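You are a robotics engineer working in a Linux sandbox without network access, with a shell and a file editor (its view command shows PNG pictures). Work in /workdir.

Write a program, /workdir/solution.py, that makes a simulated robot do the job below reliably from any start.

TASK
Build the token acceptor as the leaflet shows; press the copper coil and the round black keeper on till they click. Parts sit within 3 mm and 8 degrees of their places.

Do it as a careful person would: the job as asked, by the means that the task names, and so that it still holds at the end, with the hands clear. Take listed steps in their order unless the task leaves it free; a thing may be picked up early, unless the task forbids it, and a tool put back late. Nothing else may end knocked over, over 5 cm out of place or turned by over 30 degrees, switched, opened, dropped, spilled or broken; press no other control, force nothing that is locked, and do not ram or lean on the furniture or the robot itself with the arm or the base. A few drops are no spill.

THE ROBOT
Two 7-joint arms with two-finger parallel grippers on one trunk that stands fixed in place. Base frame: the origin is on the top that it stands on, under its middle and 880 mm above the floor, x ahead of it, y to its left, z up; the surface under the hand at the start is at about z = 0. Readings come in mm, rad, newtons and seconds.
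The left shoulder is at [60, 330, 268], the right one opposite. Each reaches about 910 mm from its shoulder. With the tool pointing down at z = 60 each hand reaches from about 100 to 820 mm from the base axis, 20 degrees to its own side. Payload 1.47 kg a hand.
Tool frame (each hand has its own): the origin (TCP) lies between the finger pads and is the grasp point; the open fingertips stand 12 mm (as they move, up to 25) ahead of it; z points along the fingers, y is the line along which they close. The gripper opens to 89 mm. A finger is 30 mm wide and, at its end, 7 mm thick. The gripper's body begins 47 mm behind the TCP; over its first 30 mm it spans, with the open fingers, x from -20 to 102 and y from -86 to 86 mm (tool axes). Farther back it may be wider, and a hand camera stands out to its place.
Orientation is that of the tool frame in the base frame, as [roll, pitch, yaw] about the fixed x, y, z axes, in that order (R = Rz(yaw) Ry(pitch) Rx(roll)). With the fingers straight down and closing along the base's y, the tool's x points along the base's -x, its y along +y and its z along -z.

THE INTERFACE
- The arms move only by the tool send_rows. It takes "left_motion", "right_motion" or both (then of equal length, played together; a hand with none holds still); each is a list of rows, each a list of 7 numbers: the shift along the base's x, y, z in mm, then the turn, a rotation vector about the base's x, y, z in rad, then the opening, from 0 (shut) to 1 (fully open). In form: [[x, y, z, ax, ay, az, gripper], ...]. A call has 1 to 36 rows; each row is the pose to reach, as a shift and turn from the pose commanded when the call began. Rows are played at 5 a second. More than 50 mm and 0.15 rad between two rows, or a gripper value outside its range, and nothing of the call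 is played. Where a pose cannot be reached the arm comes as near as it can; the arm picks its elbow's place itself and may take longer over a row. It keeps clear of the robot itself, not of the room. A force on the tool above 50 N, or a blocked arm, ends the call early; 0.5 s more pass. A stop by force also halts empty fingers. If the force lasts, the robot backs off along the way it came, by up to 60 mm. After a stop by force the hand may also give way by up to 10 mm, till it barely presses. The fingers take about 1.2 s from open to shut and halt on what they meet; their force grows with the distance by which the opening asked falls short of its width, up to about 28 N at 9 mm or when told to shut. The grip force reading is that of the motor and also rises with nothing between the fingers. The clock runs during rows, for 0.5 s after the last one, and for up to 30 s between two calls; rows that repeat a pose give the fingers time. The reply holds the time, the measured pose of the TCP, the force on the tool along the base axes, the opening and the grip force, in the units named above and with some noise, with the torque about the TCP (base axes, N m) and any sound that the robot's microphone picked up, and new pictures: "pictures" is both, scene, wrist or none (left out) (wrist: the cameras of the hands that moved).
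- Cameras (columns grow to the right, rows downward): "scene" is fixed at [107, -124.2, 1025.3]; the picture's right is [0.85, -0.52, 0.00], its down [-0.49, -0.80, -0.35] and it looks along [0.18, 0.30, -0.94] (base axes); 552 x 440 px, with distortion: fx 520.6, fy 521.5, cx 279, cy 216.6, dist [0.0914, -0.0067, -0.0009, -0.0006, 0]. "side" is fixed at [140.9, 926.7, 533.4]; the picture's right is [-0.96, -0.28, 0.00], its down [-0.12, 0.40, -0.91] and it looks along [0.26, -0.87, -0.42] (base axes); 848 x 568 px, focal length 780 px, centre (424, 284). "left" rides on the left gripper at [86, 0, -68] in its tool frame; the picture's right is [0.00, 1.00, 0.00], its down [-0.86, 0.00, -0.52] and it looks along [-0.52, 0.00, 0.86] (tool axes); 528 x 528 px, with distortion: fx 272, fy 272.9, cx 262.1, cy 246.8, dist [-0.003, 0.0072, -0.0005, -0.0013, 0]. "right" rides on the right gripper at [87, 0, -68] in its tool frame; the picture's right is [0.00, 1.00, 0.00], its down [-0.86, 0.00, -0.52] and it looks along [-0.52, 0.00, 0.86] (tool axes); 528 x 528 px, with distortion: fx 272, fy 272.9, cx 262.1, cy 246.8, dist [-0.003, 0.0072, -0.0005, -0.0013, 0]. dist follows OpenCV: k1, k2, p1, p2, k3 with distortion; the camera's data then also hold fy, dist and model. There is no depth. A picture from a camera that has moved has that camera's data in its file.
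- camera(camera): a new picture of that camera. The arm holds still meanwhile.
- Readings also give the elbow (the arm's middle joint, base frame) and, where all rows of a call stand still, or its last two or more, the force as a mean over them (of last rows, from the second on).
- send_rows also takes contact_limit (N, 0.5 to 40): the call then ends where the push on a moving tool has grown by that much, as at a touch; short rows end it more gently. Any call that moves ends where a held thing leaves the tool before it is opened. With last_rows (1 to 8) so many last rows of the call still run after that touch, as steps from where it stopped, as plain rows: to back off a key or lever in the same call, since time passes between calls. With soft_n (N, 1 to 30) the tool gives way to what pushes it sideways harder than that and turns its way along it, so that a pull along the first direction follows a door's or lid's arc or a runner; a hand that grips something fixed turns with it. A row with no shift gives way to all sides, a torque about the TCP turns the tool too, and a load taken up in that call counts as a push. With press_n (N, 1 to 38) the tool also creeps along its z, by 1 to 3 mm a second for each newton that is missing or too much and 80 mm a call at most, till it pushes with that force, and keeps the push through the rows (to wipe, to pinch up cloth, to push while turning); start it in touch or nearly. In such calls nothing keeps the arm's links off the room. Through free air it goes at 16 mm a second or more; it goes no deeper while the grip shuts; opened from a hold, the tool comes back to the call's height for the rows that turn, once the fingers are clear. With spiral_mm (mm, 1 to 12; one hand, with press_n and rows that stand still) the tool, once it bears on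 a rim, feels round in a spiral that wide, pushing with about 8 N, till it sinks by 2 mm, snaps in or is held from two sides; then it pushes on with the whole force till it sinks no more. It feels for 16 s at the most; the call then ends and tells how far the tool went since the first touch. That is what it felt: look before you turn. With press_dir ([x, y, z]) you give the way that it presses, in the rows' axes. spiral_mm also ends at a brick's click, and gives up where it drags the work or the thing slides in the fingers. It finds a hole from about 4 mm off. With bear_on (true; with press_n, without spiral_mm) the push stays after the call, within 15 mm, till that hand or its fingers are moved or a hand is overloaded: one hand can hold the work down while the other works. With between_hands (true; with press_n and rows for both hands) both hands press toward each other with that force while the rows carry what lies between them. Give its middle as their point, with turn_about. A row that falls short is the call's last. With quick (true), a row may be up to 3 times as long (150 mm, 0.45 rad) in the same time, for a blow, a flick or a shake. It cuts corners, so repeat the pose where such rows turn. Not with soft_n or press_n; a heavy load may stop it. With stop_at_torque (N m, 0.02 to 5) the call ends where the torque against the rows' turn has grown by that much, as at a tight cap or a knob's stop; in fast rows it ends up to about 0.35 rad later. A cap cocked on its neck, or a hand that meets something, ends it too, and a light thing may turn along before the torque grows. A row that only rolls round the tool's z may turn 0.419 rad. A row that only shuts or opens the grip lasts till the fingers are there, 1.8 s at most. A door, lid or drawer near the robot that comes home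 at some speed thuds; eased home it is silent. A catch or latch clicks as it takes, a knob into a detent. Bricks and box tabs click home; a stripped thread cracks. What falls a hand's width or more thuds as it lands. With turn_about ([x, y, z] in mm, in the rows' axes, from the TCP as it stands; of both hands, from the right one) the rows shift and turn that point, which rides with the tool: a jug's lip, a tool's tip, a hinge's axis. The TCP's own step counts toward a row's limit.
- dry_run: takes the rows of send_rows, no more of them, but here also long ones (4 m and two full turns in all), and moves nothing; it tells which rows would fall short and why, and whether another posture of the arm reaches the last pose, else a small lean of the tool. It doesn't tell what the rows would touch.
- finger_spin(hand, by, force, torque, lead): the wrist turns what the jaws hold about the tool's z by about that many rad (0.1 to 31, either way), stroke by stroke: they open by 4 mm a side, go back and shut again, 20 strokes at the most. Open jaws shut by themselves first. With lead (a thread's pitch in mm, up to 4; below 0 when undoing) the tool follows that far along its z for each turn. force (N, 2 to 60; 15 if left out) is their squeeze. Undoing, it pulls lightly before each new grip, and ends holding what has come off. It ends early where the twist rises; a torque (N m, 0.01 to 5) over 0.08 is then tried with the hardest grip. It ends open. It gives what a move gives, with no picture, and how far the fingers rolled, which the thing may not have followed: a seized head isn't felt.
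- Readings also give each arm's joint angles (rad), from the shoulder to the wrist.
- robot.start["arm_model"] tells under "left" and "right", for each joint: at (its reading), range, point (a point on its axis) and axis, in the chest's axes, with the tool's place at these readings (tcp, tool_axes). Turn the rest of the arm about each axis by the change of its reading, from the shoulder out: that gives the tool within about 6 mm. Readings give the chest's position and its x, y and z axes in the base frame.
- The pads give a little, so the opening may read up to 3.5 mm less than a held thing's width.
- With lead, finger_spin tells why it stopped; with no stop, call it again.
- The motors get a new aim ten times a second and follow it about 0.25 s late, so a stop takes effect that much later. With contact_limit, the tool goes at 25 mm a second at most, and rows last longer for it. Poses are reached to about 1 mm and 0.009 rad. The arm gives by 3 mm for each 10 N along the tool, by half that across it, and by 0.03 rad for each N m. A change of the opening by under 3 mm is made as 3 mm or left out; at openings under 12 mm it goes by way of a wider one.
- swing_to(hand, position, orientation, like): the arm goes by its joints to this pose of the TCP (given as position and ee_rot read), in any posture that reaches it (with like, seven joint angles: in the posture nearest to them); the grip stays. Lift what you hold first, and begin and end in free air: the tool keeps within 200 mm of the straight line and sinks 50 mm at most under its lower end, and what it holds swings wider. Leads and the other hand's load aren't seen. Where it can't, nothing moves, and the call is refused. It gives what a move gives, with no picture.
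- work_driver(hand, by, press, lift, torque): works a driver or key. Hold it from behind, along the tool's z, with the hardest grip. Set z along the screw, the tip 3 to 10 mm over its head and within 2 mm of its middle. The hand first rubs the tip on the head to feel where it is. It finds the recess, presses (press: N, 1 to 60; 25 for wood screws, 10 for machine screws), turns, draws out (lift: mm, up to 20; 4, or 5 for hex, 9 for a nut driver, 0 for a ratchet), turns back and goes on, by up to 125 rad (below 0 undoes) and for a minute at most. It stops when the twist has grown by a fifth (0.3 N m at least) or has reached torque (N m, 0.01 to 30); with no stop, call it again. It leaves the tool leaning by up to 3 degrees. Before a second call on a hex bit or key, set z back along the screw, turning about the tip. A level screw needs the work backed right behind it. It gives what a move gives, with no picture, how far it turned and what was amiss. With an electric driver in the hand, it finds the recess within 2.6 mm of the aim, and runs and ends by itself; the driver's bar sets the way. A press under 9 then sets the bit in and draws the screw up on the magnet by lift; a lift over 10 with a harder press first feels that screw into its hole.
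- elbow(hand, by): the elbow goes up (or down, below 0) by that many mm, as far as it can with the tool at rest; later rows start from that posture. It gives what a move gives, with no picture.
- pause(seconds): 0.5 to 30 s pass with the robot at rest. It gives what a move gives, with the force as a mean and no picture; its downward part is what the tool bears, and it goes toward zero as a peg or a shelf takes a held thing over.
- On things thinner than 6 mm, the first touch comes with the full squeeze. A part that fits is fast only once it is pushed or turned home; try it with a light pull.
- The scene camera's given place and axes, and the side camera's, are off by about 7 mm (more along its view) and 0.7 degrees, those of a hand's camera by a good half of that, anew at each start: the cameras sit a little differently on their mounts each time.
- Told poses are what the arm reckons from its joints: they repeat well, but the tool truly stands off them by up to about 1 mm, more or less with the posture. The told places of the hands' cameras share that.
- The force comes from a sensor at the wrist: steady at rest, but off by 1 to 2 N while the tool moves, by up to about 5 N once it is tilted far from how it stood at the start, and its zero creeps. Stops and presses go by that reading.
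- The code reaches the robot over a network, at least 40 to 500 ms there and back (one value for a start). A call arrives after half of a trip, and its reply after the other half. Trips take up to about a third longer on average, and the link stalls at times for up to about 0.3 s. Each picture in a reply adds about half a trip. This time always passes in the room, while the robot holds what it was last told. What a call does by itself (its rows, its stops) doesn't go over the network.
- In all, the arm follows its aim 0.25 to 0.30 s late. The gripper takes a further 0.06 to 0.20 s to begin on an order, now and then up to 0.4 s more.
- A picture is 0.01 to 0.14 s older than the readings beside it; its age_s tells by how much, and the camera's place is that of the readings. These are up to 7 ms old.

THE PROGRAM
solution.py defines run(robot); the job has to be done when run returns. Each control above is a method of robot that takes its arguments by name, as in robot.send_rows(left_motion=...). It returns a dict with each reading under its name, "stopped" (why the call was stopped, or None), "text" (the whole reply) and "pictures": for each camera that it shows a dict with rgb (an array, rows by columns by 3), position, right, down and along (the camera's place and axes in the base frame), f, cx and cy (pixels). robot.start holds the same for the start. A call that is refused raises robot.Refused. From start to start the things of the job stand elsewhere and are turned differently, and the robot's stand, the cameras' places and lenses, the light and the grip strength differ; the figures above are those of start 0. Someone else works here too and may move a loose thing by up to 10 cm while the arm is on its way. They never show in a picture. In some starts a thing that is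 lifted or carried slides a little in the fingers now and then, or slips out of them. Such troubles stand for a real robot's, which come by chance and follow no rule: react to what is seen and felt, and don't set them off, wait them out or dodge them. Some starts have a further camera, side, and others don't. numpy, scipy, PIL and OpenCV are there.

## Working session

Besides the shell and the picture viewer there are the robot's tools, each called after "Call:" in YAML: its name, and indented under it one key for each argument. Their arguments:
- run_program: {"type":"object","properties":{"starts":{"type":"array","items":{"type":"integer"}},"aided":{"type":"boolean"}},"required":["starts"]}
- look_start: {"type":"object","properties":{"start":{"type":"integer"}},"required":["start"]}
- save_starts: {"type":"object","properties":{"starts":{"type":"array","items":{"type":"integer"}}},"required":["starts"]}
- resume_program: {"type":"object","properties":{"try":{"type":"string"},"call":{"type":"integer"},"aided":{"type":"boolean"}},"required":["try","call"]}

Start 0 reads:
t: 0.0
left_position: [290.9, 262.9, 266.0]
left_ee_rot: [-3.14, 0.0, -3.138]
left_ft_force: [0.0, 0.0, 0.0]
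left_ft_torque: [0.0, 0.0, 0.0]
left_finger_gap: 88.7
left_grip_force: 0.0
left_joint angles: [0.983, -0.991, -0.476, 2.59, -0.394, 1.492, -2.4]
left_elbow: [-41.9, 525.9, 467.9]
right_position: [320.8, 13.3, 340.3]
right_ee_rot: [3.142, 0.0, -3.141]
right_ft_force: [0.0, 0.0, 0.0]
right_ft_torque: [0.0, 0.0, 0.0]
right_finger_gap: 88.7
right_grip_force: 0.0
right_joint angles: [0.834, -0.162, 0.079, 1.894, 0.012, 1.408, -2.231]
right_elbow: [59.9, -324.2, 566.0]
chest position: [0.1, -0.1, 268.2]
chest axes: [[1.0, 0.0004, 0.0], [-0.0004, 1.0, 0.0], [0.0, 0.0, 1.0]]
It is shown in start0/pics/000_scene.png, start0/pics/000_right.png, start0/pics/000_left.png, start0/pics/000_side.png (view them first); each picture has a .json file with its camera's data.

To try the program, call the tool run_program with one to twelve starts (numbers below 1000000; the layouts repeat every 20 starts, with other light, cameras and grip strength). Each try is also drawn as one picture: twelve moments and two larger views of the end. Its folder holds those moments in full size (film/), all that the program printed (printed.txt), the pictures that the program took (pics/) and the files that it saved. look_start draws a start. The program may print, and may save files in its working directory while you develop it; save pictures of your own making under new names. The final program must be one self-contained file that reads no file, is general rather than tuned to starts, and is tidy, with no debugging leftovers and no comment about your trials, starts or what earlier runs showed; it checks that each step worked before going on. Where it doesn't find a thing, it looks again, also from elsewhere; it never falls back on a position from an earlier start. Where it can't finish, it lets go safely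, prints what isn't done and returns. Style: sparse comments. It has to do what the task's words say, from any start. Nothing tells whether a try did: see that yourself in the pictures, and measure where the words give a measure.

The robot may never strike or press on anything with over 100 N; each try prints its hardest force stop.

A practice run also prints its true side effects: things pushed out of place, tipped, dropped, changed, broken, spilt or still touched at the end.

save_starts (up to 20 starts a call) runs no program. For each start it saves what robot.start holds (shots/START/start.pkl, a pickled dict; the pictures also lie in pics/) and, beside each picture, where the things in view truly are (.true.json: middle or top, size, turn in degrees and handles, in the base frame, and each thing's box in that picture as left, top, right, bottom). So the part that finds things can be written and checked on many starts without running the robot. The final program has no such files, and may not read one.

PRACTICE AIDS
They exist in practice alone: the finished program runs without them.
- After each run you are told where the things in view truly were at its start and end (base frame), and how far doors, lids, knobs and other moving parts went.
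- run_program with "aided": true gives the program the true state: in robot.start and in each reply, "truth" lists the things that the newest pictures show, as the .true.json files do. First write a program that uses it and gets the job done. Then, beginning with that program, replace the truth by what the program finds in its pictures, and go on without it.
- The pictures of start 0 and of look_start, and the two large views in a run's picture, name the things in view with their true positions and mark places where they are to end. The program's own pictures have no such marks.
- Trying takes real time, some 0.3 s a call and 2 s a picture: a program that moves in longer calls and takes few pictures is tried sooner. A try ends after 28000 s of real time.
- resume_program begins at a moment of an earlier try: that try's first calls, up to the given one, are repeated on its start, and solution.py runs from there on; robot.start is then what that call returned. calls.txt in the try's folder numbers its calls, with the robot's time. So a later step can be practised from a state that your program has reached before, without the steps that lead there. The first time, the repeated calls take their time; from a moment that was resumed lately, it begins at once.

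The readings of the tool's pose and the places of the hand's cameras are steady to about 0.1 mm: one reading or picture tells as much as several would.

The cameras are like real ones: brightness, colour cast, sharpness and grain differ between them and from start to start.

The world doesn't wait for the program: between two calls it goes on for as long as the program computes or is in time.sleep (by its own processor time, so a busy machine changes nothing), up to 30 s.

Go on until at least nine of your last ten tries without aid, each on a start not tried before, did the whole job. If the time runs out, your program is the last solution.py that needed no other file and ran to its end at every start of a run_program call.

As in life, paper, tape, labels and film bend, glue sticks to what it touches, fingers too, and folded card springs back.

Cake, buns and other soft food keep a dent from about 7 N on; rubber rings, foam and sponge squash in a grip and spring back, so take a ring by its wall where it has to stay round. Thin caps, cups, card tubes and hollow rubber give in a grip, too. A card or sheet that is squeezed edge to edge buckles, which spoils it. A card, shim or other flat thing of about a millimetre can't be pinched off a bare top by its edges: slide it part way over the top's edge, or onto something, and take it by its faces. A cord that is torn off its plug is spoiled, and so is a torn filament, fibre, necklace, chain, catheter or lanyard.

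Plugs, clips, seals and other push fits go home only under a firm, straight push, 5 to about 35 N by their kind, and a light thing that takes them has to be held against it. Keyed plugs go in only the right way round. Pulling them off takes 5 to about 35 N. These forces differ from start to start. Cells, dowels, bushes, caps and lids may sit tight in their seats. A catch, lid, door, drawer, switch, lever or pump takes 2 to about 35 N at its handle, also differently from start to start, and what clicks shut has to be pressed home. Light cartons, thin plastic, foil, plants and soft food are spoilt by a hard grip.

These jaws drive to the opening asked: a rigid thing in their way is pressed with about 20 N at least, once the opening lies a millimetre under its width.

```bash
cd /workdir; ls -laR . | head -50; cat start0/pics/*.json | head -300; nproc; free -g
```

```text
.:
total 16
drwxr-xr-x  4 agent agent 4096 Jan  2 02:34 .
drwxr-xr-x 22 root  root  4096 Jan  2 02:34 ..
drwxr-xr-x  2 agent agent 4096 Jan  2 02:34 pics
drwxr-xr-x  3 agent agent 4096 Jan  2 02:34 start0

./pics:
total 8
drwxr-xr-x 2 agent agent 4096 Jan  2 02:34 .
drwxr-xr-x 4 agent agent 4096 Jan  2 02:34 ..

./start0:
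total 12
drwxr-xr-x 3 agent agent 4096 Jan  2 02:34 .
drwxr-xr-x 4 agent agent 4096 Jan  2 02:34 ..
drwxr-xr-x 2 agent agent 4096 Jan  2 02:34 pics

./start0/pics:
total 1908
drwxr-xr-x 2 agent agent   4096 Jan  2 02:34 .
drwxr-xr-x 3 agent agent   4096 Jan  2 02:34 ..
-rw-r--r-- 1 agent agent    270 Jan  1  1970 000_left.json
-rw-r--r-- 1 agent agent 325304 Jan  1  1970 000_left.png
-rw-r--r-- 1 agent agent    267 Jan  1  1970 000_right.json
-rw-r--r-- 1 agent agent 385776 Jan  1  1970 000_right.png
-rw-r--r-- 1 agent agent    275 Jan  1  1970 000_scene.json
-rw-r--r-- 1 agent agent 387266 Jan  1  1970 000_scene.png
-rw-r--r-- 1 agent agent    194 Jan  1  1970 000_side.json
-rw-r--r-- 1 agent agent 822167 Jan  1  1970 000_side.png
{"position": [204.4, 261.6, 333.2], "right": [-0.0039, 1.0, -0.0012], "down": [0.8557, 0.004, 0.5174], "along": [0.5174, 0.001, -0.8557], "f": 272.0, "cx": 262.1, "cy": 246.8, "fy": 272.9, "dist": [-0.003, 0.0072, -0.0005, -0.0013, 0], "model": "radial", "age_s": 0.025}{"position": [233.3, 14.4, 407.1], "right": [-0.0007, 1.0, 0.0], "down": [0.8555, 0.0005, 0.5178], "along": [0.5178, 0.0004, -0.8555], "f": 272.0, "cx": 262.1, "cy": 246.8, "fy": 272.9, "dist": [-0.003, 0.0072, -0.0005, -0.0013, 0], "model": "radial", "age_s": 0.046}{"position": [107.0, -124.2, 1025.3], "right": [0.8541, -0.52, 0.0], "down": [-0.4866, -0.7993, -0.3525], "along": [0.1833, 0.3011, -0.9358], "f": 520.6, "cx": 279.0, "cy": 216.6, "fy": 521.5, "dist": [0.0914, -0.0067, -0.0009, -0.0006, 0], "model": "radial", "age_s": 0.056}{"position": [140.9, 926.7, 533.4], "right": [-0.959, -0.2834, 0.0], "down": [-0.118, 0.3995, -0.9091], "along": [0.2576, -0.8718, -0.4166], "f": 780.3, "cx": 424.0, "cy": 284.0, "age_s": 0.097}2
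               total        used        free      shared  buff/cache   available
Mem:               3           0           3           0           0           3
Swap:              0           0           0
```

View /workdir/start0/pics/000_scene.png

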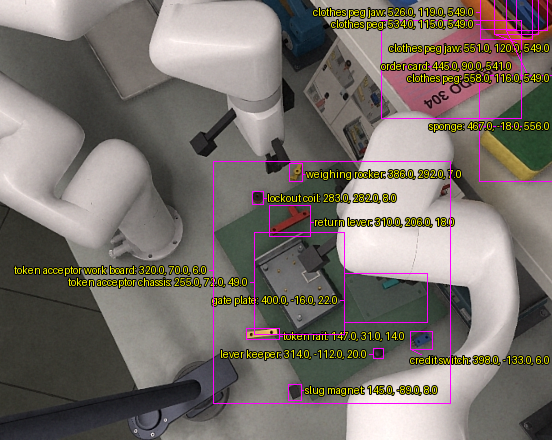

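View /workdir/start0/pics/000_right.png

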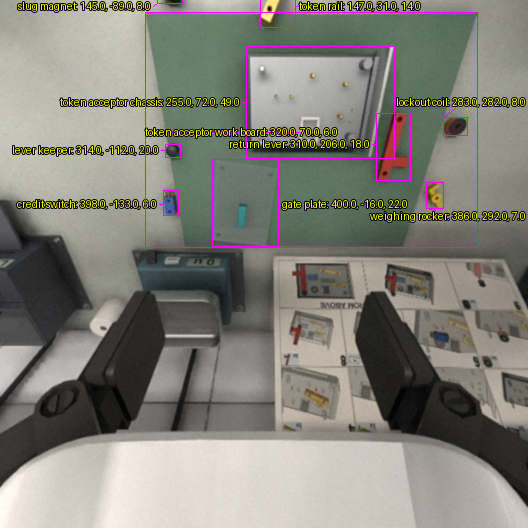

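View /workdir/start0/pics/000_left.png

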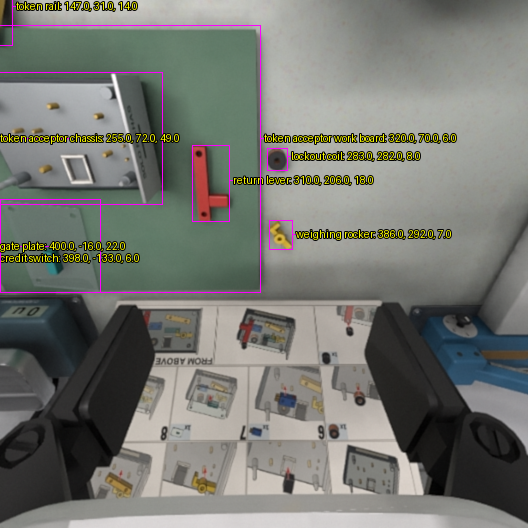

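View /workdir/start0/pics/000_side.png

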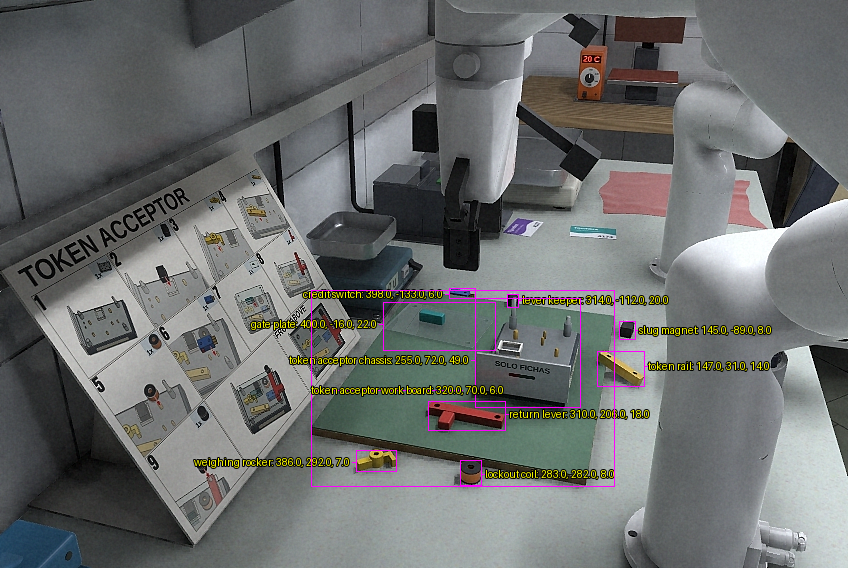

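Call:
save_starts:
  starts: [0,1,2,3,4,5,6,7,8,9,10,11,12,13,14,15,16,17,18,19]

```text
shots/0: start.pkl, pics/000_scene.true.json, pics/000_right.true.json, pics/000_left.true.json, pics/000_side.true.json
shots/1: start.pkl, pics/000_scene.true.json, pics/000_right.true.json, pics/000_left.true.json, pics/000_side.true.json
shots/2: start.pkl, pics/000_scene.true.json, pics/000_right.true.json, pics/000_left.true.json, pics/000_side.true.json
shots/3: start.pkl, pics/000_scene.true.json, pics/000_right.true.json, pics/000_left.true.json, pics/000_side.true.json
shots/4: start.pkl, pics/000_scene.true.json, pics/000_right.true.json, pics/000_left.true.json, pics/000_side.true.json
shots/5: start.pkl, pics/000_scene.true.json, pics/000_right.true.json, pics/000_left.true.json, pics/000_side.true.json
shots/6: start.pkl, pics/000_scene.true.json, pics/000_right.true.json, pics/000_left.true.json, pics/000_side.true.json
shots/7: start.pkl, pics/000_scene.true.json, pics/000_right.true.json, pics/000_left.true.json, pics/000_side.true.json
shots/8: start.pkl, pics/000_scene.true.json, pics/000_right.true.json, pics/000_left.true.json, pics/000_side.true.json
shots/9: start.pkl, pics/000_scene.true.json, pics/000_right.true.json, pics/000_left.true.json, pics/000_side.true.json
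shots/10: start.pkl, pics/000_scene.true.json, pics/000_right.true.json, pics/000_left.true.json, pics/000_side.true.json
shots/11: start.pkl, pics/000_scene.true.json, pics/000_right.true.json, pics/000_left.true.json, pics/000_side.true.json
shots/12: start.pkl, pics/000_scene.true.json, pics/000_right.true.json, pics/000_left.true.json, pics/000_side.true.json
shots/13: start.pkl, pics/000_scene.true.json, pics/000_right.true.json, pics/000_left.true.json, pics/000_side.true.json
shots/14: start.pkl, pics/000_scene.true.json, pics/000_right.true.json, pics/000_left.true.json, pics/000_side.true.json
shots/15: start.pkl, pics/000_scene.true.json, pics/000_right.true.json, pics/000_left.true.json, pics/000_side.true.json
shots/16: start.pkl, pics/000_scene.true.json, pics/000_right.true.json, pics/000_left.true.json, pics/000_side.true.json
shots/17: start.pkl, pics/000_scene.true.json, pics/000_right.true.json, pics/000_left.true.json, pics/000_side.true.json
shots/18: start.pkl, pics/000_scene.true.json, pics/000_right.true.json, pics/000_left.true.json, pics/000_side.true.json
shots/19: start.pkl, pics/000_scene.true.json, pics/000_right.true.json, pics/000_left.true.json, pics/000_side.true.json
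```

```bash
cd /workdir; ls -la shots/0 shots/0/pics; cat shots/0/pics/000_scene.true.json; echo; python3 -c "
import pickle
s=pickle.load(open('shots/0/start.pkl','rb'))
for k,v in s.items():
    if k=='pictures':
        for c,p in v.items(): print(c,{a:(b if a!='rgb' else b.shape) for a,b in p.items()})
    else: print(k,':',v)
"; python3 -c "import cv2,scipy,numpy,sys;print(cv2.__version__,scipy.__version__,numpy.__version__,sys.version)"; pip list 2>/dev/null
```

```text
shots/0:
total 3776
drwxr-xr-x  3 agent agent    4096 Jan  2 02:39 .
drwxr-xr-x 22 agent agent    4096 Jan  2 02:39 ..
drwxr-xr-x  2 agent agent    4096 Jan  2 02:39 pics
-rw-r--r--  1 agent agent 3851662 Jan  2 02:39 start.pkl

shots/0/pics:
total 1932
drwxr-xr-x 2 agent agent   4096 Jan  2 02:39 .
drwxr-xr-x 3 agent agent   4096 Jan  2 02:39 ..
-rw-r--r-- 1 agent agent    270 Jan  1  1970 000_left.json
-rw-r--r-- 1 agent agent 323322 Jan  1  1970 000_left.png
-rw-r--r-- 1 agent agent   2599 Jan  1  1970 000_left.true.json
-rw-r--r-- 1 agent agent    267 Jan  1  1970 000_right.json
-rw-r--r-- 1 agent agent 388317 Jan  1  1970 000_right.png
-rw-r--r-- 1 agent agent   2658 Jan  1  1970 000_right.true.json
-rw-r--r-- 1 agent agent    275 Jan  1  1970 000_scene.json
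-rw-r--r-- 1 agent agent 376941 Jan  1  1970 000_scene.png
-rw-r--r-- 1 agent agent   2830 Jan  1  1970 000_scene.true.json
-rw-r--r-- 1 agent agent    194 Jan  1  1970 000_side.json
-rw-r--r-- 1 agent agent 842669 Jan  1  1970 000_side.png
-rw-r--r-- 1 agent agent   2663 Jan  1  1970 000_side.true.json
{"time_s": 0.0, "things": [{"name": "token rail", "centre": [147.0, 31.0, 14.0], "size": [62.0, 12.0, 12.0], "yaw": 153.0, "tilt": 15, "foot_top_z": [0.0, 27.0], "box": [246, 328, 279, 339]}, {"name": "slug magnet", "centre": [145.0, -89.0, 8.0], "size": [16.0, 22.0, 16.0], "yaw": -8.0, "tilt": 0, "foot_top_z": [0.0, 16.0], "box": [288, 384, 301, 400]}, {"name": "weighing rocker", "centre": [386.0, 292.0, 7.0], "size": [40.0, 20.0, 14.0], "yaw": -138.0, "tilt": 0, "foot_top_z": [0.0, 14.0], "box": [289, 163, 302, 181]}, {"name": "credit switch", "centre": [398.0, -133.0, 6.0], "size": [38.0, 19.0, 12.0], "yaw": 176.0, "tilt": 0, "foot_top_z": [0.0, 12.0], "box": [410, 331, 432, 349]}, {"name": "gate plate", "centre": [400.0, -16.0, 22.0], "size": [134.0, 92.0, 19.0], "yaw": 173.0, "tilt": 0, "foot_top_z": [12.0, 31.0], "box": [344, 273, 427, 322]}, {"name": "return lever", "centre": [310.0, 206.0, 18.0], "size": [37.0, 88.0, 11.0], "yaw": 88.0, "tilt": 0, "foot_top_z": [12.0, 23.0], "box": [269, 205, 310, 236]}, {"name": "lockout coil", "centre": [283.0, 282.0, 8.0], "size": [22.0, 22.0, 15.0], "yaw": -131.0, "tilt": 0, "foot_top_z": [0.0, 15.0], "box": [252, 191, 263, 204]}, {"name": "lever keeper", "centre": [314.0, -112.0, 20.0], "size": [16.0, 16.0, 16.0], "yaw": 55.0, "tilt": 0, "foot_top_z": [12.0, 28.0], "box": [373, 348, 383, 358]}, {"name": "order card", "centre": [445.0, 90.0, 541.0], "size": [127.0, 76.0, 2.0], "yaw": -180.0, "tilt": 0, "foot_top_z": [539.0, 543.0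], "box": [381, 20, 521, 118]}, {"name": "sponge", "centre": [467.0, -18.0, 556.0], "corners": [[419.0, 6.0, 543.0], [426.0, -53.0, 543.0], [515.0, -42.0, 557.0], [508.0, 17.0, 543.0]], "top_z": 572.0, "box": [479, 75, 564, 181]}, {"name": "token acceptor chassis", "centre": [255.0, 72.0, 49.0], "size": [154.0, 110.0, 73.0], "yaw": -90.0, "tilt": 0, "foot_top_z": [12.0, 85.0], "box": [254, 232, 344, 334]}, {"name": "clothes peg jaw", "centre": [526.0, 119.0, 549.0], "moves": "turns", "axis": [0.0, 0.0, 1.0], "pivot": [530.0, 113.0, 549.0], "now": -0.0, "shut_open": [0.0, 16.0], "box": [480, -9, 516, 29]}, {"name": "clothes peg", "centre": [534.0, 115.0, 549.0], "size": [72.0, 7.0, 9.0], "yaw": -88.0, "tilt": 0, "foot_top_z": [544.0, 553.0], "box": [480, -11, 532, 39]}, {"name": "token acceptor work board", "centre": [320.0, 70.0, 6.0], "size": [380.0, 310.0, 12.0], "yaw": -90.0, "tilt": 0, "foot_top_z": [0.0, 12.0], "box": [213, 161, 450, 403]}, {"name": "clothes peg jaw", "centre": [551.0, 120.0, 549.0], "moves": "turns", "axis": [0.0, 0.0, 1.0], "pivot": [555.0, 114.0, 549.0], "now": -0.0, "shut_open": [0.0, 16.0], "box": [494, -14, 538, 34]}, {"name": "clothes peg", "centre": [558.0, 116.0, 549.0], "size": [72.0, 7.0, 9.0], "yaw": -93.0, "tilt": 0, "foot_top_z": [544.0, 553.0], "box": [506, -14, 547, 30]}]}
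stopped : None
text : t: 0.0
left_position: [290.9, 262.9, 266.0]
left_ee_rot: [-3.14, 0.0, -3.138]
left_ft_force: [0.0, 0.0, 0.0]
left_ft_torque: [0.0, 0.0, 0.0]
left_finger_gap: 88.7
left_grip_force: 0.0
left_joint angles: [0.983, -0.991, -0.476, 2.59, -0.394, 1.492, -2.4]
left_elbow: [-41.9, 525.9, 467.9]
right_position: [320.8, 13.3, 340.3]
right_ee_rot: [3.142, 0.0, -3.141]
right_ft_force: [0.0, 0.0, 0.0]
right_ft_torque: [0.0, 0.0, 0.0]
right_finger_gap: 88.7
right_grip_force: 0.0
right_joint angles: [0.834, -0.162, 0.079, 1.894, 0.012, 1.408, -2.231]
right_elbow: [59.9, -324.2, 566.0]
chest position: [0.1, -0.1, 268.2]
chest axes: [[1.0, 0.0004, 0.0], [-0.0004, 1.0, 0.0], [0.0, 0.0, 1.0]]
t : 0.0
left_position : [290.9, 262.9, 266.0]
left_ee_rot : [-3.14, 0.0, -3.138]
left_ft_force : [0.0, 0.0, 0.0]
left_ft_torque : [0.0, 0.0, 0.0]
left_finger_gap : 88.7
left_grip_force : 0.0
left_joint angles : [0.983, -0.991, -0.476, 2.59, -0.394, 1.492, -2.4]
left_elbow : [-41.9, 525.9, 467.9]
right_position : [320.8, 13.3, 340.3]
right_ee_rot : [3.142, 0.0, -3.141]
right_ft_force : [0.0, 0.0, 0.0]
right_ft_torque : [0.0, 0.0, 0.0]
right_finger_gap : 88.7
right_grip_force : 0.0
right_joint angles : [0.834, -0.162, 0.079, 1.894, 0.012, 1.408, -2.231]
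right_elbow : [59.9, -324.2, 566.0]
chest position : [0.1, -0.1, 268.2]
chest axes : [[1.0, 0.0004, 0.0], [-0.0004, 1.0, 0.0], [0.0, 0.0, 1.0]]
scene {'position': array([ 107. , -124.2, 1025.3]), 'right': array([ 0.8541, -0.52  ,  0.    ]), 'down': array([-0.4866, -0.7993, -0.3525]), 'along': array([ 0.1833,  0.3011, -0.9358]), 'f': 520.6, 'cx': 279.0, 'cy': 216.6, 'fy': 521.5, 'dist': array([ 0.0914, -0.0067, -0.0009, -0.0006,  0.    ]), 'model': 'radial', 'age_s': 0.056, 'rgb': (440, 552, 3)}
right {'position': array([233.3,  14.4, 407.1]), 'right': array([-7.e-04,  1.e+00,  0.e+00]), 'down': array([8.555e-01, 5.000e-04, 5.178e-01]), 'along': array([ 5.178e-01,  4.000e-04, -8.555e-01]), 'f': 272.0, 'cx': 262.1, 'cy': 246.8, 'fy': 272.9, 'dist': array([-0.003 ,  0.0072, -0.0005, -0.0013,  0.    ]), 'model': 'radial', 'age_s': 0.046, 'rgb': (528, 528, 3)}
left {'position': array([204.4, 261.6, 333.2]), 'right': array([-0.0039,  1.    , -0.0012]), 'down': array([0.8557, 0.004 , 0.5174]), 'along': array([ 0.5174,  0.001 , -0.8557]), 'f': 272.0, 'cx': 262.1, 'cy': 246.8, 'fy': 272.9, 'dist': array([-0.003 ,  0.0072, -0.0005, -0.0013,  0.    ]), 'model': 'radial', 'age_s': 0.025, 'rgb': (528, 528, 3)}
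side {'position': array([140.9, 926.7, 533.4]), 'right': array([-0.959 , -0.2834,  0.    ]), 'down': array([-0.118 ,  0.3995, -0.9091]), 'along': array([ 0.2576, -0.8718, -0.4166]), 'f': 780.3, 'cx': 424.0, 'cy': 284.0, 'age_s': 0.097, 'rgb': (568, 848, 3)}
arm_model : {'left': {'at': [0.98279, -0.991, -0.47717, 2.58937, -0.39444, 1.49278, -2.39983], 'range': [[-3.05433, 3.05433], [-2.02458, 2.05949], [-3.05433, 3.05433], [-0.05236, 3.15905], [-3.05433, 3.05433], [-1.65806, 3.10669], [-3.05433, 3.05433]], 'point': [[60.0, 330.0, 0.0], [60.0, 330.0, 0.0], [-76.0, 534.0, 160.6], [-41.7, 526.1, 199.6], [234.9, 314.5, 244.6], [234.9, 314.5, 244.6], [291.1, 263.2, 147.7]], 'axis': [[0.0, 0.0, -1.0], [0.8321, 0.5546, 0.0], [0.464, -0.6961, -0.5478], [0.5996, 0.702, -0.3842], [-0.7371, 0.6714, 0.0766], [0.6734, 0.7393, -0.0011], [-0.0002, 0.0017, 1.0]], 'slides': [False, False, False, False, False, False, False], 'tcp': [291.1, 262.9, -2.1], 'tool_axes': [[-1.0, -0.003, -0.0002], [-0.003, 1.0, -0.0017], [0.0002, -0.0017, -1.0]]}, 'right': {'at': [0.83479, -0.16249, 0.07924, 1.89421, 0.01222, 1.409, -2.23053], 'range': [[-3.05433, 3.05433], [-2.02458, 2.05949], [-3.05433, 3.05433], [-0.05236, 3.15905], [-3.05433, 3.05433], [-1.65806, 3.10669], [-3.05433, 3.05433]], 'point': [[60.0, -330.0, 0.0], [60.0, -330.0, 0.0], [28.2, -365.1, 289.2], [59.8, -324.0, 297.6], [273.9, -46.5, 319.1], [273.9, -46.5, 319.1], [320.5, 13.5, 222.1]], 'axis': [[0.0, 0.0, 1.0], [-0.7411, 0.6714, 0.0], [-0.1086, -0.1199, 0.9868], [-0.7912, 0.6114, -0.0128], [0.6051, 0.7798, -0.1608], [-0.7901, 0.613, -0.0008], [0.0008, -0.0002, -1.0]], 'slides': [False, False, False, False, False, False, False], 'tcp': [320.7, 13.5, 72.3], 'tool_axes': [[-1.0, 0.0001, -0.0008], [0.0001, 1.0, -0.0002], [0.0008, -0.0002,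 -1.0]]}}
4.12.0 1.16.1 2.3.5 3.13.15 (main, Aug  5 2026, 12:25:43) [GCC 15.3.0]
```

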